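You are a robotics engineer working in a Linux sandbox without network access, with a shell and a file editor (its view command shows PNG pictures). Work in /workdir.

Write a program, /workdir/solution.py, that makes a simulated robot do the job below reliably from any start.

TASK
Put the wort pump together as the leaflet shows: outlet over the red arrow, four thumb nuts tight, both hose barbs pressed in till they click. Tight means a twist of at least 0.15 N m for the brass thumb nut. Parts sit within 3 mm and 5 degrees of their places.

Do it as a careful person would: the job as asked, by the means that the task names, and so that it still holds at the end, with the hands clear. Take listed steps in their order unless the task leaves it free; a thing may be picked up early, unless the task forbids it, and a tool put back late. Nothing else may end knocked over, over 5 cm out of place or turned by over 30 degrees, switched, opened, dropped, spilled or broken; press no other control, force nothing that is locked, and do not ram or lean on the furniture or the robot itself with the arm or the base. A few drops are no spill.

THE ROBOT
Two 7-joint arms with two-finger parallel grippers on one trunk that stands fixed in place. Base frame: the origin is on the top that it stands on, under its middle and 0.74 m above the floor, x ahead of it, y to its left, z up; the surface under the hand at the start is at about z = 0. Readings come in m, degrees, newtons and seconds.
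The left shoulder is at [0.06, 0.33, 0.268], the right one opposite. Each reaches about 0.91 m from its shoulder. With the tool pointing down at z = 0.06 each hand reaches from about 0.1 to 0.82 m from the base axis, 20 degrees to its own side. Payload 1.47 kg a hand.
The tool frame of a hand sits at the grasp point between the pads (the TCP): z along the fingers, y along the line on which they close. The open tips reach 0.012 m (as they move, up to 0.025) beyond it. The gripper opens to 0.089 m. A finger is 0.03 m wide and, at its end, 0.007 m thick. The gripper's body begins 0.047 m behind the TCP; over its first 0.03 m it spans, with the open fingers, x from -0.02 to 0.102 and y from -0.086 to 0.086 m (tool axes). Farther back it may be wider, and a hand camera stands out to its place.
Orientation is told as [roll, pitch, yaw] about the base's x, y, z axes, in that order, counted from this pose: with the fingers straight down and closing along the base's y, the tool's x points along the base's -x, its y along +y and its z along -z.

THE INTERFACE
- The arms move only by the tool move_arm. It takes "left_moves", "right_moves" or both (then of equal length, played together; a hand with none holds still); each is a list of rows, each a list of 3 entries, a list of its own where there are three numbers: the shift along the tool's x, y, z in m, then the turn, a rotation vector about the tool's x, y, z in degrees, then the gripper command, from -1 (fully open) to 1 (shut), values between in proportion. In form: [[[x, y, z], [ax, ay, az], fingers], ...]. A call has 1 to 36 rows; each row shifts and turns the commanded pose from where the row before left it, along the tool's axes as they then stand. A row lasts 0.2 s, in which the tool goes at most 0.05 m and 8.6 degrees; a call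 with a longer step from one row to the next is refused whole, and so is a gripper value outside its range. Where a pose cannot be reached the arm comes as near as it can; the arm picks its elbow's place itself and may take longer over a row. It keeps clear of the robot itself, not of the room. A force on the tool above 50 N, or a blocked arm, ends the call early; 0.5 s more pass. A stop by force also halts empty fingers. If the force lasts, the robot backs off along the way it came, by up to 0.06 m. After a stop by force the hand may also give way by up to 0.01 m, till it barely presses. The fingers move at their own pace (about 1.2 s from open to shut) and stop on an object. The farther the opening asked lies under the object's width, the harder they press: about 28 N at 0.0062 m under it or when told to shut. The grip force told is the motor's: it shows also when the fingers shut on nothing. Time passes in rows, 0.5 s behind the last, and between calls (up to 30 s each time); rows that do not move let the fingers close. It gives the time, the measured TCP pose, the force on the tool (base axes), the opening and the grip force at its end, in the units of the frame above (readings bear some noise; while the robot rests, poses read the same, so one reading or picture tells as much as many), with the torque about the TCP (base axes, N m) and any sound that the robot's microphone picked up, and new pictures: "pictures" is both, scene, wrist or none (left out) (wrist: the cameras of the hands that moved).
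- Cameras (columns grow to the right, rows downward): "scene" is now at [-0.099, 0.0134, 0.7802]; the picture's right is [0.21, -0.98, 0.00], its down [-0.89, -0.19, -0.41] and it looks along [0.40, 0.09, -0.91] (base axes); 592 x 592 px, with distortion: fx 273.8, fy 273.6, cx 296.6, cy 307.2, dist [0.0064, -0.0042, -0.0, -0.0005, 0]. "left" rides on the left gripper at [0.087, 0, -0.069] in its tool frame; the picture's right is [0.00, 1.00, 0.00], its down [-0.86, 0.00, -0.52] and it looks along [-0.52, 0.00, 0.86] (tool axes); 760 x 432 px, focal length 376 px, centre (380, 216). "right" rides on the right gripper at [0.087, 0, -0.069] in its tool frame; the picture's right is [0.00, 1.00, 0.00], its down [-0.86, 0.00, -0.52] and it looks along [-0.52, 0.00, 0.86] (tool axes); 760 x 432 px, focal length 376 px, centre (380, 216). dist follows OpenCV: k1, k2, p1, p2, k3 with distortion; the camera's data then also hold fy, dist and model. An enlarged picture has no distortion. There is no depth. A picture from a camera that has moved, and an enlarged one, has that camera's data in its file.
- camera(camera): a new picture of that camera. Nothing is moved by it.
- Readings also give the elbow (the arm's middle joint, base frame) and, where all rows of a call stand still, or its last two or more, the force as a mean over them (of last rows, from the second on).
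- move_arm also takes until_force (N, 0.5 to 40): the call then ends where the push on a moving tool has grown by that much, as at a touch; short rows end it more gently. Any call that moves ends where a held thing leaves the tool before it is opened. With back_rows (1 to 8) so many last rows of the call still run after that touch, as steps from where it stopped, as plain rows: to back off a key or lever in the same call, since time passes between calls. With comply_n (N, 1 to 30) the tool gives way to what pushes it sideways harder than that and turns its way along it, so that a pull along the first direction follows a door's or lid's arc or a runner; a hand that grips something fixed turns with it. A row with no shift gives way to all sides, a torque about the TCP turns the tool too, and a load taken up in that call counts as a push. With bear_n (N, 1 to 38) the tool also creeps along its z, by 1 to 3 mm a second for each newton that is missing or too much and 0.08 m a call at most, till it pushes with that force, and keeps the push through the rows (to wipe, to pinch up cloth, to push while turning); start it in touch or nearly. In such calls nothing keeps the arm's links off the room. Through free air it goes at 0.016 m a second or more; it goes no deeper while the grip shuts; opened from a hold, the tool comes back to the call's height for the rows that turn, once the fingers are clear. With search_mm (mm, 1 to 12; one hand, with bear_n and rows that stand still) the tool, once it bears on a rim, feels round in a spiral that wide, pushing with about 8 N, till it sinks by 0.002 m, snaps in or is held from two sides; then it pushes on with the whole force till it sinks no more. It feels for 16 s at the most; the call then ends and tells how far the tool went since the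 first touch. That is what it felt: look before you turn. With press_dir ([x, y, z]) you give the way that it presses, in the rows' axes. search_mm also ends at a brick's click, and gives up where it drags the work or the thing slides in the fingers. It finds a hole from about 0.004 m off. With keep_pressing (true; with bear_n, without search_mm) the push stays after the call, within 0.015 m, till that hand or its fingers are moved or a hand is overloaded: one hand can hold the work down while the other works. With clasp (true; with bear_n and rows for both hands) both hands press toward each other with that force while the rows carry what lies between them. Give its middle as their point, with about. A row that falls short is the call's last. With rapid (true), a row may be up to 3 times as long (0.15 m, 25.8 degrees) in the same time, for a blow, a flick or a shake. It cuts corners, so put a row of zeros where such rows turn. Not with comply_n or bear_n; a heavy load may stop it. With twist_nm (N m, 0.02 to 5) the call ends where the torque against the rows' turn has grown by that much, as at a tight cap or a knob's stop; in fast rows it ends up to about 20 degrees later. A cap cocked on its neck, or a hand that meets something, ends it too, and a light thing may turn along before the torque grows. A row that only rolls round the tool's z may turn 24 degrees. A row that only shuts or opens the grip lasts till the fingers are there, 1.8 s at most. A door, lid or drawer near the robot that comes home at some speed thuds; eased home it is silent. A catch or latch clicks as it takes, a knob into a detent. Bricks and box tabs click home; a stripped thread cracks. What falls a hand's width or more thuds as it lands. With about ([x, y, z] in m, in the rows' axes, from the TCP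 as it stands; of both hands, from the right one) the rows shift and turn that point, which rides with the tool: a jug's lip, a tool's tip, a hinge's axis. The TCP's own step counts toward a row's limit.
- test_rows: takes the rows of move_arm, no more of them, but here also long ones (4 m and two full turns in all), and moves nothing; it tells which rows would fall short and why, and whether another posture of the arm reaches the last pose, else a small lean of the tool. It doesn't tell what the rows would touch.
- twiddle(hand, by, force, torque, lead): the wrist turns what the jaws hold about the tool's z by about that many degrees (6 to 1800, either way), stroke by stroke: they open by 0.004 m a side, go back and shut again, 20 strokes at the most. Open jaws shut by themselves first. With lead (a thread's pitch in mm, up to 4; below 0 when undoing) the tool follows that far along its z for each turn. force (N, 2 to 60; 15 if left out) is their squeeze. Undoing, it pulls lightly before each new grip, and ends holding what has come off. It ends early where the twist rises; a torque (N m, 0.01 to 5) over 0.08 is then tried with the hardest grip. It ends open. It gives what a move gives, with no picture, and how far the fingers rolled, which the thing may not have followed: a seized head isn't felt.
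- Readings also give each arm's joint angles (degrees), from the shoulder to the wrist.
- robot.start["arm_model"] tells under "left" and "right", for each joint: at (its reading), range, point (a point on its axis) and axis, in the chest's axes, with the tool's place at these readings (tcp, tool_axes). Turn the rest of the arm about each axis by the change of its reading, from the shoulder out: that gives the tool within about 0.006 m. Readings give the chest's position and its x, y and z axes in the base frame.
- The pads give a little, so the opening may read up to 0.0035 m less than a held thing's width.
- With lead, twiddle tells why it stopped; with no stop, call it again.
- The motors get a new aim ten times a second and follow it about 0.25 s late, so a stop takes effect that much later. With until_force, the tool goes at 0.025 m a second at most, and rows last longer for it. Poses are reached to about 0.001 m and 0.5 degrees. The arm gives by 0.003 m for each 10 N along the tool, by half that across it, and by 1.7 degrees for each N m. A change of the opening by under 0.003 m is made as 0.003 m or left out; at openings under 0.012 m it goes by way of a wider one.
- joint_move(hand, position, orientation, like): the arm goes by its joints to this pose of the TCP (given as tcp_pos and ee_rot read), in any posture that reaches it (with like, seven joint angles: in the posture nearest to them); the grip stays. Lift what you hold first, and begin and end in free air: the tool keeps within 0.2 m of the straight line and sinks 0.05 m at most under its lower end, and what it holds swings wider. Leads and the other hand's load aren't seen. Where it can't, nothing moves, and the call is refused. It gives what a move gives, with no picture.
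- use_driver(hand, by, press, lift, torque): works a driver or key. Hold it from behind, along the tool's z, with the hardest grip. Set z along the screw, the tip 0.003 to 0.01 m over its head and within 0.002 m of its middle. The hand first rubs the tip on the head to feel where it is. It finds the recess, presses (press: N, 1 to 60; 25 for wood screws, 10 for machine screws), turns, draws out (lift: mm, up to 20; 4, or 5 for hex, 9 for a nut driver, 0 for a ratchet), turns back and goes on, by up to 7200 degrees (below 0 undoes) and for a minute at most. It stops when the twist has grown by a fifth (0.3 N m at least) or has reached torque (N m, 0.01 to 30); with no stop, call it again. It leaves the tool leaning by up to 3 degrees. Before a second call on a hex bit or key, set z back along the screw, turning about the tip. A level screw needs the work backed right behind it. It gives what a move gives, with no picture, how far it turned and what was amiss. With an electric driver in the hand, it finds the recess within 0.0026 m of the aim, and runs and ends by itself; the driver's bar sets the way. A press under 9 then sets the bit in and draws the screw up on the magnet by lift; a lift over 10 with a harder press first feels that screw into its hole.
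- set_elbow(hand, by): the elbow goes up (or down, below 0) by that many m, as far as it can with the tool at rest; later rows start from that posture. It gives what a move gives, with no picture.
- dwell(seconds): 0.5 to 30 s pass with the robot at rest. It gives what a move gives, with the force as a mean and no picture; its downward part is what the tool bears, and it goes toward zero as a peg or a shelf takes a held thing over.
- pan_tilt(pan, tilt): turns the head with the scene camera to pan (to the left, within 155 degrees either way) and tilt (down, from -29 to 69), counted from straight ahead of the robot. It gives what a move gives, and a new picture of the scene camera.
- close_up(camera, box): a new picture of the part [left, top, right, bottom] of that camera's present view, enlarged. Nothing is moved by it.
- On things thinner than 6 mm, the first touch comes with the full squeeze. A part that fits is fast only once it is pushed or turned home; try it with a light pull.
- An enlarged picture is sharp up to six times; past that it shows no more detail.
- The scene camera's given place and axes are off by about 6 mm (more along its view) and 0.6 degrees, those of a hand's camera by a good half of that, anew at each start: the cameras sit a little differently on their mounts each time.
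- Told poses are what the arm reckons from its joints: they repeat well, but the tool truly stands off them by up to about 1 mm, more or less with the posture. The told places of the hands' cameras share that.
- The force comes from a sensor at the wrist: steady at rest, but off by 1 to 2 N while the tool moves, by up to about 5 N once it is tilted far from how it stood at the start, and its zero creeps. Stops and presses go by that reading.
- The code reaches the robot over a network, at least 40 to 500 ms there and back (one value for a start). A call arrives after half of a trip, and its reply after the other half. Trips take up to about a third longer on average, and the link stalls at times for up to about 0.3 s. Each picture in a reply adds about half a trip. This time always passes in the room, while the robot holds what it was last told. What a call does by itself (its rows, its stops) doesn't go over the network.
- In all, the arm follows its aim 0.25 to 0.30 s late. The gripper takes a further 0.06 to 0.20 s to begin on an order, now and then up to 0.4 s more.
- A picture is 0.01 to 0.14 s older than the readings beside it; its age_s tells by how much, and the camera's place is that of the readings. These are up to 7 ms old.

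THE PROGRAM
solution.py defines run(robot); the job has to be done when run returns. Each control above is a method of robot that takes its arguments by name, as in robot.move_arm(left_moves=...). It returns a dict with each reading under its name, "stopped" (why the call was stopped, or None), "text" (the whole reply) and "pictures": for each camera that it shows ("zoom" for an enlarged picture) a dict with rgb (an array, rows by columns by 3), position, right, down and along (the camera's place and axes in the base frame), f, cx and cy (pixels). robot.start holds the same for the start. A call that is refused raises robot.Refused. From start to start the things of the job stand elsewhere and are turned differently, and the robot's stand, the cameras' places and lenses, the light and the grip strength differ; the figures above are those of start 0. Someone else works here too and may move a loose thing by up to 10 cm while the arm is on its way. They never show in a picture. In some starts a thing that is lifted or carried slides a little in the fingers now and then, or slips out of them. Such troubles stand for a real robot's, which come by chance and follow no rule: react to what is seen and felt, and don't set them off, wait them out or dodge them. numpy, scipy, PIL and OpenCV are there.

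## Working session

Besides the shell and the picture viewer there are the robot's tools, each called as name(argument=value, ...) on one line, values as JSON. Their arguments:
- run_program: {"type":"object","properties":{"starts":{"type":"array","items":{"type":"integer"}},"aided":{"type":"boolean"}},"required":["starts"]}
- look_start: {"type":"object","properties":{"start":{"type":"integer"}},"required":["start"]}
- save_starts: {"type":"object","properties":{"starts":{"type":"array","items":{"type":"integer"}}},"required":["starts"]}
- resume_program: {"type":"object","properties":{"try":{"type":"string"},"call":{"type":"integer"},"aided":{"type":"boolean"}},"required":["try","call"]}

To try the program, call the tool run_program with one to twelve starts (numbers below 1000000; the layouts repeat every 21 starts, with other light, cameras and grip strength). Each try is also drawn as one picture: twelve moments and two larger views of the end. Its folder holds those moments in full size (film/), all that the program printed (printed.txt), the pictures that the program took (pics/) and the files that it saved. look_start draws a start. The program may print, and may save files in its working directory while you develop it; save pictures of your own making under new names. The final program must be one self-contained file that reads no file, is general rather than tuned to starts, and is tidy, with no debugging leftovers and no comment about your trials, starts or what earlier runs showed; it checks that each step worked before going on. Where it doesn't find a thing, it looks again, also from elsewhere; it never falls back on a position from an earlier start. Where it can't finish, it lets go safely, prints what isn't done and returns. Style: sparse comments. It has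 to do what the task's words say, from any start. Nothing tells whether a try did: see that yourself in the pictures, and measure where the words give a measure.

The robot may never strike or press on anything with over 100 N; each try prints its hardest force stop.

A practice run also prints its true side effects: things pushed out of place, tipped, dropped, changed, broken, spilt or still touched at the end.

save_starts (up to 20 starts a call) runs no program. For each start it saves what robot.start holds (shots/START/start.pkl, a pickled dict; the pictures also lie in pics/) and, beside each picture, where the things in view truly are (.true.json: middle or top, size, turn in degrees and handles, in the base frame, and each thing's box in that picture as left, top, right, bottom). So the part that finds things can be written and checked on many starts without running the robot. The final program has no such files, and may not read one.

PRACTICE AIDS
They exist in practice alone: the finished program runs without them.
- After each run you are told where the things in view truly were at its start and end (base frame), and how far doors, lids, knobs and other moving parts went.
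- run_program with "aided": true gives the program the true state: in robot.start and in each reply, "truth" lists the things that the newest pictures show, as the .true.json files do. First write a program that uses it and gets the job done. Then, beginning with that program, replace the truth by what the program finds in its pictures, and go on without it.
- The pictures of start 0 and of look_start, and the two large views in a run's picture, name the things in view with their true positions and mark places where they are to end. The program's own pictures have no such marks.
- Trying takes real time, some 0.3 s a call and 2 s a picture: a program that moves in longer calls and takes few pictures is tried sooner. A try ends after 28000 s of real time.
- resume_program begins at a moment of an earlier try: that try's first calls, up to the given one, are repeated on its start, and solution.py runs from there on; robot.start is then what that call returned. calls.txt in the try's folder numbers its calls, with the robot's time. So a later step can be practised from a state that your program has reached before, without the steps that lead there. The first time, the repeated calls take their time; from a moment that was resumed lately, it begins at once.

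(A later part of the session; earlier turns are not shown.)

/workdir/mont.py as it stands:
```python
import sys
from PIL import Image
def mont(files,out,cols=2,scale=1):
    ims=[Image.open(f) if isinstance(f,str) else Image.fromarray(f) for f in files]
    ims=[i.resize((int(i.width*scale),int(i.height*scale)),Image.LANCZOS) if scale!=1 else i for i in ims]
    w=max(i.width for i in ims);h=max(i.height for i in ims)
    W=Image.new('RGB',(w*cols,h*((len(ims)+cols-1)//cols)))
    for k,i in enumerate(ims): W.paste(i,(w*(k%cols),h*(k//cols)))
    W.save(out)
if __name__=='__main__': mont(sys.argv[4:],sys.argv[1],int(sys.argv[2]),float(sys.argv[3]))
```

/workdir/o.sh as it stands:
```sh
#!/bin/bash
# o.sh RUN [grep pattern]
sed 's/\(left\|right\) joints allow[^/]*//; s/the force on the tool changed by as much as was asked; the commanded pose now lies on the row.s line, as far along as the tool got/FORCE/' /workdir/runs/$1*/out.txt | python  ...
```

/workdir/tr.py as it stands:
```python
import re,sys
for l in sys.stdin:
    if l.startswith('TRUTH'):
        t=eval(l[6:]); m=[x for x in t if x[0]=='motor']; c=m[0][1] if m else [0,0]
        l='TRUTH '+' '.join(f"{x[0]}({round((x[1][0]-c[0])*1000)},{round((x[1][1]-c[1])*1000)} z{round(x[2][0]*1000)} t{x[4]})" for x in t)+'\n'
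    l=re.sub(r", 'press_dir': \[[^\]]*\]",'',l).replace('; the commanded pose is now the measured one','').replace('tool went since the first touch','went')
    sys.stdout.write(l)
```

```bash
cd /workdir; ./o.sh 020 . 400 | tr -s ' ' | tail -n +18; python -c "
from mont import mont
import glob
f=sorted(glob.glob('runs/020_start2/ov/*.jpg'))
mont(f[2:8],'/tmp/m.png',2,0.9)"
```

```text
 15 close_up {'camera': 'left', 'box': [195, 201, 555, 406]} 
in hand blue barb True 0.94 0.95 shift [ 0.91 0.16 -0. ] turn [0. 0. 0.]
in hand blue barb True 0.94 0.95 shift [ 1.53 0.09 -0.68] turn [ 0.01 0.15 -0.4 ]
 16 move_ l t468.4 r41 [0.3508, 0.234, 0.1818] [0.1, -60.0, -153.6] F [1.2, -1.2, -1.1] w 0.022 28.0 
 17 close_up {'camera': 'left', 'box': [0, 0, 760, 432]} 
pump [ 3.3357e+02 2.2486e+02 -1.7000e-01] [ 1.8000e-01 6.0000e-02 -1.0858e+02]
 18 move_ l t470.0 r47 [0.3516, 0.234, 0.1731] [0.1, -60.0, -153.5] F [1.5, -1.4, -1.3] w 0.022 27.4 
 19 move_ l t471.8 r51 [0.351, 0.2338, 0.1672] [0.1, -59.9, -153.5] F [1.0, -1.6, -1.1] w 0.022 28.2 {'until_force': 5} / stopped in row 5 (left hand): FORCE
RESULT touch [-0.5 -0.4 10.2] [ 1. -1.6 -1.1] [ 0.06 0.19 -0.28] 0.0
 20 close_up {'camera': 'left', 'box': [168, 149, 581, 384]} 
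[([0.332, 0.225, 0.065], 0, [0.0, 0.13]), ([0.332, 0.224, 0.16], 1, [0.138, 0.183])]
 21 move_ l t485.1 r175 [0.3511, 0.2339, 0.1587] [1.2, -59.8, -156.5] F [1.7, -1.2, -0.6] w 0.022 27.8 {'bear_n': 5, 'search_mm': 3} / the left went: [-0.0007, -0.0001, -0.0003] / stopped in row 1 (left hand): it sank and bears again, or is held from two sides; the commanded pose is now the measured o
RESULT search [-0.4 -0.3 1.7] [ 1.7 -1.2 -0.6] [ 0.05 0.22 -0.25] 0.0
 22 close_up {'camera': 'left', 'box': [170, 174, 583, 408]} 
[([0.332, 0.225, 0.065], 0, [0.0, 0.13]), ([0.331, 0.225, 0.152], 1, [0.129, 0.175])]
 23 move_ l t502.8 r301 [0.351, 0.2338, 0.1585] [1.1, -59.9, -156.3] F [3.5, 0.7, 7.2] w 0.022 27.8 {'bear_n': 12, 'search_mm': 1} / the left went: [-0.0002, 0.0, 0.0001]
RESULT push 12 [-0.5 -0.4 1.5] [3.5 0.7 7.2] [-0.02 0.35 -0.28] 0.0
{}
 24 move_ l t519.7 r445 [0.3508, 0.2337, 0.1586] [1.4, -59.8, -156.5] F [5.2, 1.5, 7.2] w 0.022 28.2 {'bear_n': 20, 'search_mm': 1} / the left went: [-0.0002, -0.0001, 0.0]
RESULT push 20 [-0.7 -0.5 1.6] [5.2 1.5 7.2] [ 0. 0.32 -0.27] 0.0
{}
 25 move_ l t536.6 r602 [0.3506, 0.2339, 0.1586] [1.3, -59.8, -155.7] F [5.4, 3.5, 6.9] w 0.022 28.2 {'bear_n': 28, 'search_mm': 1} / the left went: [-0.0002, 0.0002, 0.0]
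RESULT push 28 [-0.9 -0.3 1.6] [5.4 3.5 6.9] [ 0.01 0.34 -0.29] 0.0
{}
 26 close_up {'camera': 'left', 'box': [169, 174, 583, 409]} 
[([0.332, 0.225, 0.065], 0, [0.0, 0.13]), ([0.331, 0.225, 0.152], 0, [0.129, 0.174])]
 27 move_ l t538.6 r620 [0.3506, 0.234, 0.1586] [1.1, -59.9, -155.6] F [1.5, -1.0, -1.5] w 0.0264 0.1 
 28 move_ l t540.4 r622 [0.3475, 0.2317, 0.1959] [1.1, -59.9, -156.2] F [1.4, -1.2, -1.0] w 0.0267 0.1 
 29 move_ l t541.3 r624 [0.3477, 0.2316, 0.2254] [1.1, -59.8, -156.2] F [1.3, -1.1, -1.6] w 0.0264 0.0 
 30 close_up {'camera': 'left', 'box': [157, 0, 586, 244]} 
[([0.332, 0.225, 0.065], 0, [0.0, 0.13]), ([0.331, 0.225, 0.152], 0, [0.129, 0.174])]
 31 move_ l t543.1 r627 [0.3478, 0.2316, 0.2254] [1.1, -59.9, -156.2] F [1.3, -1.3, -1.7] w 0.0 22.8 
 32 joint l t544.4 r629 [0.3034, 0.2224, 0.284] [1.1, -59.8, -156.2] F [1.7, -1.1, -1.3] w 0.0 22.7 
 33 joint l t546.3 r632 [0.3334, 0.2253, 0.2372] [0.0, -0.2, -134.8] F [-0.1, -0.2, 0.6] w 0.0 23.0 
 34 close_up {'camera': 'left', 'box': [233, 116, 519, 279]} 
[([0.332, 0.225, 0.065], 0, [0.0, 0.13]), ([0.331, 0.225, 0.152], 0, [0.129, 0.174])]
 35 move_ l t547.6 r634 [0.3328, 0.2247, 0.2094] [0.0, -0.3, -134.9] F [0.0, -0.3, 0.4] w 0.0 23.0 
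 36 move_ l t550.0 r641 [0.3335, 0.2248, 0.199] [0.0, -0.2, -134.9] F [0.2, -0.2, 0.9] w 0.0 22.9 {'until_force': 4} / stopped in row 8 (left hand): FORCE
RESULT top [ 0.6 -0.1 1.3] [ 0.2 -0.2 0.9] [0.05 0.02 0.01] 0.0
 37 move_ l t552.0 r655 [0.3338, 0.2247, 0.1988] [0.2, -0.2, -134.9] F [-1.7, 0.3, 8.1] w 0.0 21.9 {'bear_n': 8} 
RESULT press 8 [ 0.9 -0.2 1.1] [-1.7 0.3 8.1] [0.06 0.08 0. ] 0.0
 38 move_ l t553.9 r669 [0.3347, 0.2242, 0.1984] [0.3, -0.2, -134.9] F [-3.1, 0.6, 13.5] w 0.0 22.6 {'bear_n': 14} 
RESULT press 14 [ 1.8 -0.7 0.7] [-3.1 0.6 13.5] [0.05 0.17 0. ] 0.0
 39 move_ l t555.9 r685 [0.3345, 0.224, 0.1976] [0.2, 0.1, -134.9] F [-7.2, 2.2, 20.5] w 0.0 21.2 {'bear_n': 20} / heard: snap
RESULT press 20 [ 1.6 -0.9 -0.1] [-7.2 2.2 20.5] [0.11 0.27 0. ] 0.0
 40 move_ l t557.8 r703 [0.3346, 0.224, 0.1976] [0.4, 0.2, -134.9] F [-6.6, 2.1, 23.5] w 0.0 22.1 {'bear_n': 26} 
RESULT press 26 [ 1.7 -0.9 -0.1] [-6.6 2.1 23.5] [0.09 0.28 0. ] 0.0
 41 move_ l t559.8 r719 [0.335, 0.2239, 0.1974] [0.4, 0.2, -134.9] F [-10.5, 3.5, 31.7] w 0.0 22.1 {'bear_n': 32} 
RESULT press 32 [ 2.1 -1. -0.3] [-10.5 3.5 31.7] [ 0.12 0.36 -0.01] 0.0
 42 move_ l t561.0 r726 [0.3314, 0.2254, 0.2211] [-0.2, -0.1, -134.9] F [0.1, -0.5, 0.3] w 0.04 0.1 
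 43 close_up {'camera': 'left', 'box': [225, 124, 535, 300]} 
[([0.332, 0.225, 0.065], 0, [0.0, 0.13]), ([0.332, 0.224, 0.151], 0, [0.128, 0.173])]
real 727 cpu 4
```

View /tmp/m.png

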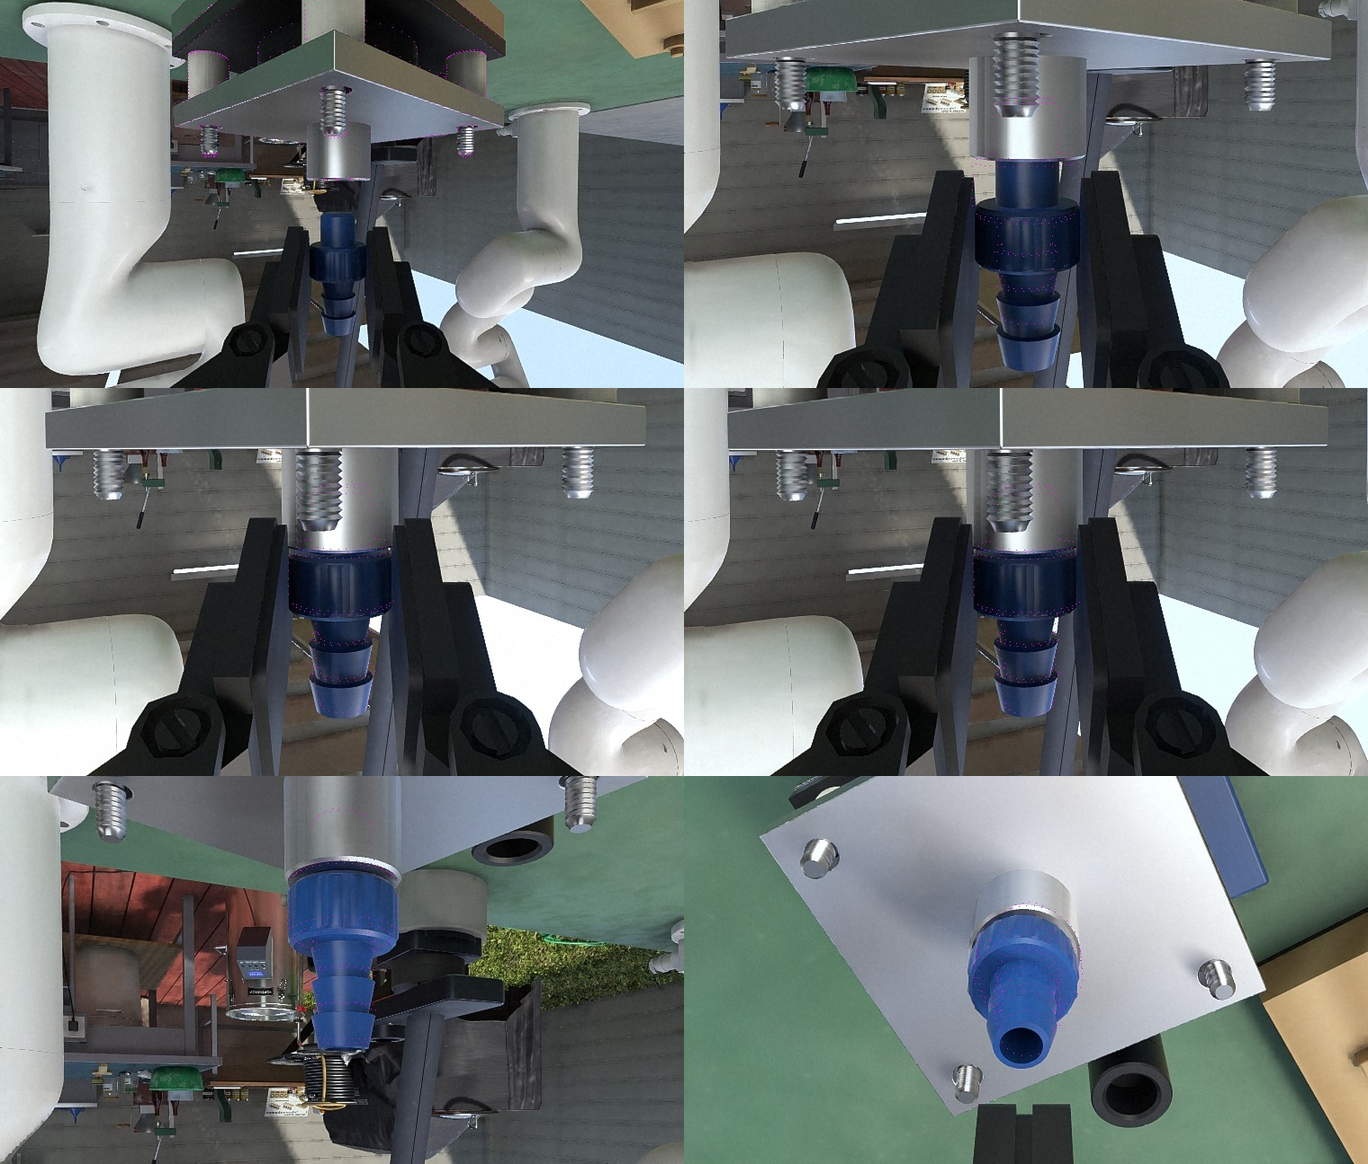

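```bash
cd /workdir && ls -la && wc -l src/*.py exp/*.py
```

```text
total 172
drwxr-xr-x  8 agent agent   4096 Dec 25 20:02 .
drwxr-xr-x 22 root  root    4096 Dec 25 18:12 ..
-rw-r--r--  1 agent agent    621 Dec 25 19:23 build.py
drwxr-xr-x  2 agent agent   4096 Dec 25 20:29 exp
-rw-r--r--  1 agent agent    556 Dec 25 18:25 mont.py
-rwxr-xr-x  1 agent agent    313 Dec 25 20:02 o.sh
drwxr-xr-x  2 agent agent   4096 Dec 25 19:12 pics
drwxr-xr-x 30 agent agent   4096 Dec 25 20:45 runs
drwxr-xr-x 22 agent agent   4096 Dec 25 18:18 shots
-rw-r--r--  1 agent agent 120246 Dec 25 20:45 solution.py
drwxr-xr-x  2 agent agent   4096 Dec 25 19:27 src
drwxr-xr-x  3 agent agent   4096 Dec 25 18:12 start0
-rw-r--r--  1 agent agent    474 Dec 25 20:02 tr.py
   145 src/10_kin.py
   212 src/20_shapes.py
   137 src/30_space.py
   221 src/40_vision.py
   142 src/45_detect.py
   241 src/50_rig.py
   188 src/60_world.py
   185 src/70_plan.py
   129 src/80_handle.py
    98 src/90_job.py
    60 exp/base.py
    52 exp/dev.py
    26 exp/e1.py
    30 exp/e2.py
    31 exp/e3.py
    20 exp/e4.py
    15 exp/e5.py
    30 exp/e6.py
    34 exp/lib.py
     8 exp/m1.py
    50 exp/m2.py
    36 exp/m3.py
    25 exp/m4.py
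    75 exp/meas.py
    32 exp/t1.py
    38 exp/t2.py
    37 exp/t3.py
    14 exp/t4.py
    29 exp/t5.py
    17 exp/t6.py
    16 exp/w.py
  2373 total
```

```bash
cd /workdir && cat src/10_kin.py src/20_shapes.py src/30_space.py
```

```text
import copy
from dataclasses import dataclass

import cv2
import numpy as np
from scipy.optimize import least_squares
from scipy.sparse.csgraph import dijkstra
from scipy.spatial.transform import Rotation

HANDS = ("left", "right")
UP = np.array([0.0, 0.0, 1.0])
FINGERS_DOWN = np.diag([-1.0, 1.0, -1.0])
CAMERA_AT = np.array([0.087, 0.0, -0.069])
CAMERA_LOOK = np.array([-0.5183, 0.0, 0.8552])
FULL_OPEN = 0.089


# ---------------------------------------------------------------- geometry

def unit(v):
    v = np.asarray(v, float)
    return v / np.maximum(np.linalg.norm(v, axis=-1, keepdims=True), 1e-12)


def wrap(degrees, period=360.0):
    return (degrees + period / 2) % period - period / 2


def turn(axis, degrees):
    return Rotation.from_rotvec(np.radians(degrees) * unit(axis)).as_matrix()


def yawed(degrees):
    c, s = np.cos(np.radians(degrees)), np.sin(np.radians(degrees))
    return np.array([[c, -s, 0], [s, c, 0], [0, 0, 1.0]])


def heading(v):
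    return float(np.degrees(np.arctan2(v[1], v[0])))


def frame(R=np.eye(3), p=(0, 0, 0)):
    T = np.eye(4)
    T[:3, :3], T[:3, 3] = R, p
    return T


def shifted(T, by):
    return frame(T[:3, :3], T[:3, 3] + by)


def apply(T, points):
    return np.asarray(points, float) @ T[:3, :3].T + T[:3, 3]


def inverse(T):
    return frame(T[:3, :3].T, -T[:3, :3].T @ T[:3, 3])


def angle_between(A, B):
    return float(np.degrees(np.arccos(np.clip((np.trace(A[:3, :3].T @ B[:3, :3]) - 1) / 2, -1, 1))))


def tool_axes(yaw, lean=0.0):
    """Fingers down; a positive lean lifts the camera's side of the hand."""
    return yawed(yaw) @ FINGERS_DOWN @ turn((0, 1, 0), lean)


def tip_reach(width):
    """How far the finger tips stand out beyond the TCP at this opening."""
    return float(np.sqrt(0.055 ** 2 - (width / 2 - 0.0085) ** 2) - 0.0295)


# ---------------------------------------------------------------- kinematics

class Arm:
    """Batched forward and inverse kinematics from the robot's own arm model."""

    def __init__(self, model, chest):
        self.at = np.array(model["at"], float)
        self.low, self.high = np.array(model["range"], float).T
        self.points = np.array(model["point"], float) + chest
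        self.axes = unit(model["axis"])
        u, _, vt = np.linalg.svd(np.array(model["tool_axes"], float).T)
        self.tool = frame(u @ vt, np.array(model["tcp"]) + chest)
        self.base = self.points[0] * [1, 1, 0]
        self.sense = np.sign(self.axes[0, 2])
        self.cross = np.array([np.cross(np.eye(3), a) for a in self.axes])

    def forward(self, q):
        """Joint points, joint axes and tool frames for joint angles of shape (n, 7)."""
        delta = np.radians(np.atleast_2d(q) - self.at)
        n = len(delta)
        R, t = np.tile(np.eye(3), (n, 1, 1)), np.zeros((n, 3))
        points, axes = np.empty((n, 7, 3)), np.empty((n, 7, 3))
        for i, K in enumerate(self.cross):
            points[:, i], axes[:, i] = R @ self.points[i] + t, R @ self.axes[i]
            a = delta[:, i, None, None]
            R = R @ (np.eye(3) + np.sin(a) * K + (1 - np.cos(a)) * (K @ K))
            t = points[:, i] - R @ self.points[i]
        T = np.tile(np.eye(4), (n, 1, 1))
        T[:, :3, :3], T[:, :3, 3] = R @ self.tool[:3, :3], R @ self.tool[:3, 3] + t
        return points, axes, T

    def solve(self, goals, q, locked=None, rounds=25):
        """Joint angles near q for each goal frame, and which of them reach it."""
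        q = np.array(q, float)
        live = np.arange(len(q))
        reached = np.zeros(len(q), bool)
        for _ in range(rounds):
            points, axes, T = self.forward(q[live])
            spin = Rotation.from_matrix(goals[live, :3, :3] @ T[:, :3, :3].transpose(0, 2, 1)).as_rotvec()
            error = np.hstack([goals[live, :3, 3] - T[:, :3, 3], 0.3 * spin])
            size = np.linalg.norm(error, axis=1)
            J = np.concatenate([np.cross(axes, T[:, None, :3, 3] - points), 0.3 * axes], 2)
            if locked is not None:
                J[:, locked] = 0
            damping = (1e-5 + 0.05 * size ** 2)[:, None, None] * np.eye(6)
            step = np.degrees(J @ np.linalg.solve(J.transpose(0, 2, 1) @ J + damping, error[..., None]))[..., 0]
            step *= np.minimum(1, 25 / (np.abs(step).max(1, keepdims=True) + 1e-9))
            q[live] = np.clip(q[live] + step, self.low + 1, self.high - 1)
            reached[live] = size < 3e-4
            live = live[size >= 3e-4]
            if not len(live):
                break
        return q, reached

    def postures(self, goals, swivels):
        """Elbow-up solutions for each goal and each swivel of the upper arm: (goal index, angles)."""
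        index = np.repeat(np.arange(len(goals)), len(swivels))
        goals = np.asarray(goals)[index]
        wrist = goals[:, :3, 3] - 0.247 * goals[:, :3, 2] - self.base
        reach = np.hypot(wrist[:, 0], wrist[:, 1])
        q = np.zeros((len(goals), 7))
        q[:, 2] = np.tile(swivels, len(goals) // len(swivels))
        q[:, 0] = self.sense * np.degrees(np.arctan2(wrist[:, 1], wrist[:, 0])) - 0.8 * q[:, 2]
        q[:, 1] = np.interp(reach, (0.2, 0.45, 0.7), (-35, 5, 55))
        q[:, 3] = np.interp(reach, (0.2, 0.45, 0.7), (160, 125, 55))
        q[:, 5] = 180 - q[:, 3] - q[:, 1]
        q = np.clip(q, self.low + 1, self.high - 1)
        _, axes, T = self.forward(q)
        sine = (np.cross(T[:, :3, 1], goals[:, :3, 1]) * axes[:, 6]).sum(1)
        q[:, 6] = np.degrees(np.arctan2(sine, (T[:, :3, 1] * goals[:, :3, 1]).sum(1)))
        q, reached = self.solve(goals, q, locked=2)
        return index[reached], q[reached]


# ---------------------------------------------------------------- shapes

class Solid:
    """A box or a cylinder, given by a frame and half sizes, with or without a bore along its z."""

    def __init__(self, T, half, cylinder=False, margin=0.0, bore=0.0):
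        self.T, self.half, self.cylinder, self.margin, self.bore = T, np.asarray(half, float), cylinder, margin, bore

    def at(self, T, margin=0.0):
        return Solid(T @ self.T, self.half, self.cylinder, self.margin + margin, self.bore)

    def local(self, points):
        return (points - self.T[:3, 3]) @ self.T[:3, :3]

    def distance(self, points):
        p = self.local(points)
        x, y, z = p[..., 0], p[..., 1], np.abs(p[..., 2]) - self.half[2]
        if self.cylinder:
            x = np.hypot(x, y) - self.half[0]
            y = np.minimum(x, 0)
        else:
            x, y = np.abs(x) - self.half[0], np.abs(y) - self.half[1]
        outside = np.sqrt(np.maximum(x, 0) ** 2 + np.maximum(y, 0) ** 2 + np.maximum(z, 0) ** 2)
        distance = outside + np.minimum(np.maximum(np.maximum(x, y), z), 0)
        if self.bore:
            distance = np.maximum(distance, self.bore - np.hypot(p[..., 0], p[..., 1]))
        return distance - self.margin

    def hides(self, eye, points):
        """Which of the points this solid hides from the eye."""
        half = self.half + self.margin - np.minimum(0.0002, 0.4 * self.half)
        start = self.local(eye)
        ray = self.local(points) - start + 1e-12
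        near, far = (-half - start) / ray, (half - start) / ray
        enter, leave = np.minimum(near, far), np.maximum(near, far)
        if self.cylinder:
            a, b = (ray[:, :2] ** 2).sum(1), ray[:, :2] @ start[:2]
            square = b * b - a * (start[:2] @ start[:2] - half[0] ** 2)
            root = np.sqrt(np.maximum(square, 0))
            enter[:, 0], leave[:, 0] = (-b - root) / a, (-b + root) / a
        enter, leave = np.maximum(enter.max(1), 0), np.minimum(leave.min(1), 1)
        if not self.bore:
            return enter < leave
        widest = np.maximum(*(np.linalg.norm(start[:2] + t[:, None] * ray[:, :2], axis=1) for t in (enter, leave)))
        return (enter < leave) & (widest > self.bore + 0.0002)

    def corners(self):
        a = np.radians(np.arange(45, 405, 22.5 if self.cylinder else 90))
        ring = np.c_[np.cos(a), np.sin(a), np.ones_like(a)] * (1 if self.cylinder else (2 ** 0.5, 2 ** 0.5, 1))
        return apply(self.T, np.vstack([ring, ring * (1, 1, -1)]) * self.half)


class Balls:
    def __init__(self, centres, radii):
        self.centres, self.radii = centres, radii

    def hides(self, eye, points):
        rays, offsets = points - eye, self.centres - eye
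        t = np.clip(rays @ offsets.T / (rays ** 2).sum(1, keepdims=True), 0, 1)
        misses = np.linalg.norm(t[..., None] * rays[:, None] - offsets, axis=2)
        return ((misses < self.radii) & (t > 0)).any(1)


def box(low, high, margin=0.0, bore=0.0):
    low, high = np.array(low, float), np.array(high, float)
    return Solid(frame(p=(low + high) / 2), (high - low) / 2, False, margin, bore)


def post(radius, bottom, top, x=0.0, y=0.0, margin=0.0, bore=0.0):
    return Solid(frame(p=(x, y, (bottom + top) / 2)), (radius, radius, (top - bottom) / 2), True, margin, bore)


class Shape:
    """A part's solids and the edges that show in a picture. Sizes are given in mm."""

    def __init__(self, height, radius, symmetry=0):
        self.height, self.radius, self.symmetry = height / 1000, radius / 1000, symmetry
        self.solids, self.cones = [], []
        self.points, self.tangents = np.zeros((0, 3)), np.zeros((0, 3))
        self.spacing = float(np.clip(radius / 9, 1.2, 5))

    def _add(self, points, tangents):
        self.points = np.vstack([self.points, np.array(points) / 1000])
        self.tangents = np.vstack([self.tangents, tangents])
        return self

    def rings(self, *circles, x=0, y=0):
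        for r, z in circles:
            a = np.linspace(0, 2 * np.pi, max(14, int(2 * np.pi * r / self.spacing)), endpoint=False)
            self._add(np.c_[x + r * np.cos(a), y + r * np.sin(a), z + 0 * a], np.c_[-np.sin(a), np.cos(a), 0 * a])
        return self

    def lathe(self, *profile, x=0, y=0, bore=0, edges=True):
        for (r0, z0), (r1, z1) in zip(profile, profile[1:]):
            if z1 > z0:
                self.solids.append(post(*np.array([min(r0, r1), z0, z1, x, y]) / 1000, bore=bore / 1000))
            if edges and z1 > z0 + 2:
                self.cones.append((x, y, r0, z0, r1, z1))
        return self.rings(*profile, x=x, y=y) if edges else self

    def slab(self, x0, x1, y0, y1, z0, z1, bore=0, edges=True):
        self.solids.append(box(np.array([x0, y0, z0]) / 1000, np.array([x1, y1, z1]) / 1000, bore=bore / 1000))
        corners = np.array([(x0, y0), (x1, y0), (x1, y1), (x0, y1), (x0, y0)], float)
        for z in (z0, z1) if edges else ():
            for a, b in zip(corners, corners[1:]):
                t = np.linspace(0.04, 0.96, int(np.linalg.norm(b - a) / self.spacing))[:, None]
                self._add(np.c_[a + t * (b - a), z + 0 * t], np.tile([*unit(b - a), 0], (len(t), 1)))
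        return self

    def bolt_holes(self, *circles):
        for x, y in STUDS_MM:
            self.rings(*circles, x=x, y=y)
        return self

    def edges(self, eye):
        """Points and tangents of the edges that an eye sees, all in the part's frame."""
        points, tangents = [self.points], [self.tangents]
        for x, y, r0, z0, r1, z1 in self.cones:
            towards = eye[:2] * 1000 - (x, y)
            spread = np.arccos(min(1, r0 / max(np.linalg.norm(towards), 1e-6)))
            t = np.linspace(0.1, 0.9, max(2, int((z1 - z0) / self.spacing)))[:, None]
            for a in np.arctan2(towards[1], towards[0]) + np.array([spread, -spread]):
                p, q = (np.array([x + r * np.cos(a), y + r * np.sin(a), z]) for r, z in ((r0, z0), (r1, z1)))
                points.append((p + t * (q - p)) / 1000)
                tangents.append(np.tile(unit(q - p), (len(t), 1)))
        points, tangents = np.vstack(points), np.vstack(tangents)
        seen = ~hidden(self.solids, eye, points) & (np.abs((unit(points - eye) * tangents).sum(1)) < 0.93)
        return points[seen], tangents[seen]


def hidden(solids, eye, points):
    result = np.zeros(len(points), bool)
    for solid in solids:
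        result |= solid.hides(eye, points)
    return result


STUDS_MM = ((34, 34), (-34, -34), (34, -34), (-34, 34))


def build_shapes():
    motor = (Shape(131, 60, 360).slab(-75, 75, -60, 60, 0, 8).lathe((37, 8), (37, 78), bore=18.8, edges=False)
             .slab(-44, 44, -44, 44, 78, 88, bore=18.8).rings((18.8, 88)))
    for x, y in STUDS_MM:
        motor.lathe((3, 88), (3, 130), (2, 131), x=x, y=y)
    barb = Shape(45, 14).lathe((5.3, 0), (6.45, 1.1), (6.45, 12), (10, 12), (11, 13), (11, 23), (10, 24), (6.5, 24),
                               (5, 31), (6.5, 31), (5, 38), (6.5, 38), (4.9, 45))
    return {
        "motor": motor,
        "board": Shape(28, 110, 360).slab(-100, 100, -85, 85, 0, 28)
        .rings((7.5, 28), x=-70, y=55).rings((7.5, 28), y=55),
        "housing": Shape(50, 40, 360).lathe((18, 0), (18, 22), bore=14.5, edges=False)
        .slab(-44, 44, -44, 44, 22, 28, bore=14.5).bolt_holes((3.7, 28))
        .lathe((29, 28), (29, 40), (24.6, 40), (24.6, 46), bore=21.5).rings((21.5, 46))
        .slab(29, 52, -6.5, 6.5, 26, 39, edges=False).lathe((11, 24), (11, 49.7), x=62).rings((6.9, 49.8), x=62),
        "shaft": Shape(48, 9).lathe((3.4, 0), (4, 0.6), (4, 47.4), (3.4, 48)),
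        "washer": Shape(5, 11).lathe((10.5, 0), (11, 0.5), (11, 4.5), (10.5, 5))
        .rings((5.1, 5), (5.1, 0)),
        "impeller": Shape(23, 20).lathe((13, 0), (13, 13), (20, 13), (20, 15), (8, 15), (8, 23))
        .rings((4.6, 22.8), (4.6, 0.2)),
        "seal": Shape(6, 29).lathe((29, 0.4), (29, 5.6), bore=25).rings((25.2, 5.7)),
        "sleeve": Shape(18, 9).lathe((6.4, 0), (7, 0.6), (7, 17.4), (6.4, 18)).rings((4, 18), (4, 0)),
        "cover": Shape(28, 40, 90).slab(-44, 44, -44, 44, 0, 8).bolt_holes((3.7, 8))
        .lathe((12, 8), (12, 27.6)).rings((6.9, 27.7)),
        "nut": Shape(16, 11).lathe((8, 0), (8, 4), (10.3, 4), (11.2, 4.9), (11.2, 15.2), (10.3, 16))
        .rings((3.8, 16), (3.8, 0)),
        "red barb": barb,
        "blue barb": barb,
    }


SHAPES = build_shapes()


class Part:
    def __init__(self, kind, T):
        self.kind, self.T, self.shape = kind, T, SHAPES[kind]
        self.score = 0.0
        self.seat = None

    @property
    def middle(self):
        return apply(self.T, (0, 0, self.shape.height / 2))

    @property
    def upright(self):
        return self.T[2, 2] > 0.9

    def solids(self, margin=0.0):
        return [solid.at(self.T, margin) for solid in self.shape.solids]


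class Stack:
    """The motor with the parts on it, as one shape."""

    height, radius = SHAPES["motor"].height, SHAPES["motor"].radius

    def __init__(self, fitted):
        self.members = [(SHAPES["motor"], np.eye(4))] + [(part.shape, part.seat) for part in fitted]

    def edges(self, eye):
        solids = [[s.at(seat) for s in shape.solids] for shape, seat in self.members]
        points, tangents = [], []
        for i, (shape, seat) in enumerate(self.members):
            p, t = shape.edges(apply(inverse(seat), eye))
            p, t = apply(seat, p), t @ seat[:3, :3].T
            seen = ~hidden([s for group in solids[:i] + solids[i + 1:] for s in group], eye, p)
            points.append(p[seen])
            tangents.append(t[seen])
        return np.vstack(points), np.vstack(tangents)


# ---------------------------------------------------------------- free space

BENCH = (0.85, 1.2)
LEAFLET_WIDTH, LEAFLET_SLANT, LEAFLET_LEAN = 0.42, 0.30, 25.0
TABLE = box((-3, -3, -1), (3, 3, 0))
CLUTTER = box((-3, -3, -1), (3, 3, 0.025))
CAMERA_MAST = [post(0.056, 0, 0.07, margin=0.004), box((-0.1, -0.03, 0.07), (0.07, 0.03, 0.112), 0.003),
               post(0.038, 0.07, 0.125, x=-0.092, margin=0.003),
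               Solid(frame(turn((0, 1, 0), -13), (-0.085, 0, 0.45)), (0.034, 0.018, 0.37), margin=0.004),
               box((-0.2, -0.08, 0.72), (-0.05, 0.08, 0.9))]


def hand_balls(width, shut_to=None):
    """Balls (x, y, z, radius) in the tool frame that fill the gripper and its camera."""
    h, tip = width / 2, tip_reach(shut_to or width)
    balls = [(0, 0, -0.14, 0.046), (0.093, 0, -0.086, 0.028), (0.06, 0, -0.105, 0.018)]
    for s in (1, -1):
        balls += [(x, s * (h + 0.0035), tip - z, 0.004)
                  for x in (-0.011, -0.004, 0.004, 0.011) for z in (0.004, 0.012)]
        balls += [(x, s * (h + 0.008), tip - z, 0.009) for x in (-0.008, 0.008) for z in (0.026, 0.039)]
        balls += [(x, s * (h + 0.011), tip - 0.055, 0.013) for x in (-0.006, 0.006)]
        balls += [(0, s * (0.045 + 0.65 * h), -0.06, 0.016), (0, s * 0.026, -0.076, 0.034),
                  (0, s * 0.018, -0.11, 0.041)]
    return np.array(balls)


def finger_solids(tool, width):
    h, tip = width / 2, tip_reach(width)
    solids = []
    for s in (1, -1):
        for thick, z0, z1 in ((0.008, tip - 0.02, tip), (0.019, tip - 0.07, tip - 0.016)):
            y0, y1 = sorted((s * (h + 0.001), s * (h + thick)))
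            solids.append(box((-0.015, y0, z0), (0.015, y1, z1), 0.0008).at(tool))
    return solids


def placed_balls(tools, balls):
    tools = np.asarray(tools)
    return np.einsum("nij,mj->nmi", tools[:, :3, :3], balls[:, :3]) + tools[:, None, :3, 3]


def link_balls(arm, q):
    """Centres (n, m, 3) and radii of balls along the links, the column and upper arm first; and the tool frames."""
    points, axes, tools = arm.forward(q)
    shoulder, upper, elbow, wrist, flange = (points[:, i] for i in (0, 2, 3, 4, 6))
    fore = wrist + axes[:, 4] * ((elbow - wrist) * axes[:, 4]).sum(1, keepdims=True)
    knuckle = flange - 0.097 * tools[:, :3, 2]
    bulge = 0.07 * arm.sense * axes[:, 1]
    balls = [(shoulder * (1, 1, k), r) for k, r in ((0.0, 0.064), (0.25, 0.054), (0.5, 0.054), (0.75, 0.054))]
    balls += [(shoulder, 0.058), (shoulder + bulge, 0.062)]
    balls += [(shoulder + (upper - shoulder) * k + bulge * b, 0.056) for k, b in ((0.3, 0.95), (0.5, 0.25), (0.75, 0))]
    balls += [(elbow + s * 0.045 * axes[:, 3], 0.056) for s in (1, -1)]
    balls += [(fore + (wrist - fore) * k, 0.05) for k in (0.05, 0.25, 0.45, 0.65, 0.83)]
    balls += [(wrist + s * 0.025 * axes[:, 5], 0.048) for s in (1, -1)]
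    balls += [(knuckle, 0.048), ((knuckle + flange) / 2, 0.042)]
    return np.stack([b[0] for b in balls], 1), np.array([b[1] for b in balls]), tools


def gap_to_solids(centres, radii, solids):
    """Least gap between each row of balls and any of the solids."""
    gap = np.full(len(centres), 0.2)
    flat = centres.reshape(-1, 3)
    floor = (centres[..., 2] - radii).min(0)
    for solid in solids:
        top = solid.T[2, 3] + np.abs(solid.T[2, :3]) @ solid.half + solid.margin
        near = floor < top + 0.06
        if len(flat) and near.any():
            gap = np.minimum(gap, (solid.distance(centres[:, near]) - radii[near]).min(1))
    return gap


def gap_between(centres, radii, others, other_radii):
    square = ((centres ** 2).sum(-1)[:, :, None] + (others ** 2).sum(-1)[:, None, :]
              - 2 * centres @ others.transpose(0, 2, 1))
    return (np.sqrt(np.maximum(square, 0)) - radii[:, None] - other_radii).min((1, 2))


def arm_balls(arm, q, balls):
    links, radii, tools = link_balls(arm, q)
    return np.hstack([links, placed_balls(tools, balls)]), np.r_[radii, balls[:, 3]]


def arm_gaps(arm, q, balls, solids, other):
    """For each posture, the least gap of the links and of the hand to the solids, the other arm and itself."""
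    links, radii, tools = link_balls(arm, q)
    hand = placed_balls(tools, balls)
    link_gap = np.minimum(gap_to_solids(links[:, 4:], radii[4:], solids),
                          gap_between(links[:, 4:], radii[4:], *other))
    link_gap = np.minimum(link_gap, gap_between(links[:, -4:], radii[-4:], links[:, :7], radii[:7]) + 0.012)
    hand_gap = np.minimum(gap_to_solids(hand, balls[:, 3], solids), gap_between(hand, balls[:, 3], *other))
    return link_gap, np.minimum(hand_gap, gap_between(hand, balls[:, 3], links[:, :9], radii[:9]))


def find_route(arm, start, goal, gaps, wanted=0.025):
    """Postures that lead from start to goal by straight joint moves with room to spare, or None."""
    ends = np.array([start, goal], float)
    end_gaps = gaps(ends)

    def passable(a, b):
        q = np.linspace(a, b, max(3, int(np.abs(b - a).max() / 3) + 2))
        away = np.abs(q[:, None] - ends).max(2)
        need = np.minimum(wanted, (np.minimum(end_gaps, wanted) - 0.004 + 0.0007 * away).min(1))
        return bool((gaps(q) >= need).all())

    if passable(*ends):
        return [ends[1]]
    rng = np.random.default_rng(1)
    tools = arm.forward(ends)[2]
    offsets = np.c_[rng.normal(0, 0.06, (40, 2)), rng.uniform(0.02, 0.25, 40)]
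    goals = np.array([shifted(tools[i % 2], d) for i, d in enumerate(offsets)])
    near, reached = arm.solve(goals, ends[np.arange(40) % 2])
    free = ends[0] + rng.uniform(-0.2, 1.2, (260, 7)) * (ends[1] - ends[0])
    free[:, 0] += rng.normal(0, 25, 260)
    free[:, 1], free[:, 3] = rng.uniform(-60, 15, 260), rng.uniform(85, 150, 260)
    free[:, 4] *= 0.5
    free[:, 5] = 180 - free[:, 1] - free[:, 3]
    nodes = np.clip(np.vstack([near[reached], free]), arm.low + 3, arm.high - 3)
    nodes = np.vstack([ends, nodes[gaps(nodes) > min(wanted, end_gaps.min() + 0.01)][:140]])
    length = np.linalg.norm((nodes[:, None] - nodes) * (1, 1, 0.6, 1, 0.5, 0.5, 0.3), axis=2) + 25
    checked = set()
    for _ in range(400):
        total, before = dijkstra(length, indices=0, return_predecessors=True)
        if not np.isfinite(total[1]):
            break
        path = [1]
        while path[0]:
            path.insert(0, before[path[0]])
        for a, b in zip(path, path[1:]):
            if (a, b) not in checked and not passable(nodes[a], nodes[b]):
                length[a, b] = length[b, a] = np.inf
                break
            checked.add((a, b))
        else:
            return list(nodes[path[1:]])
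    return None
```

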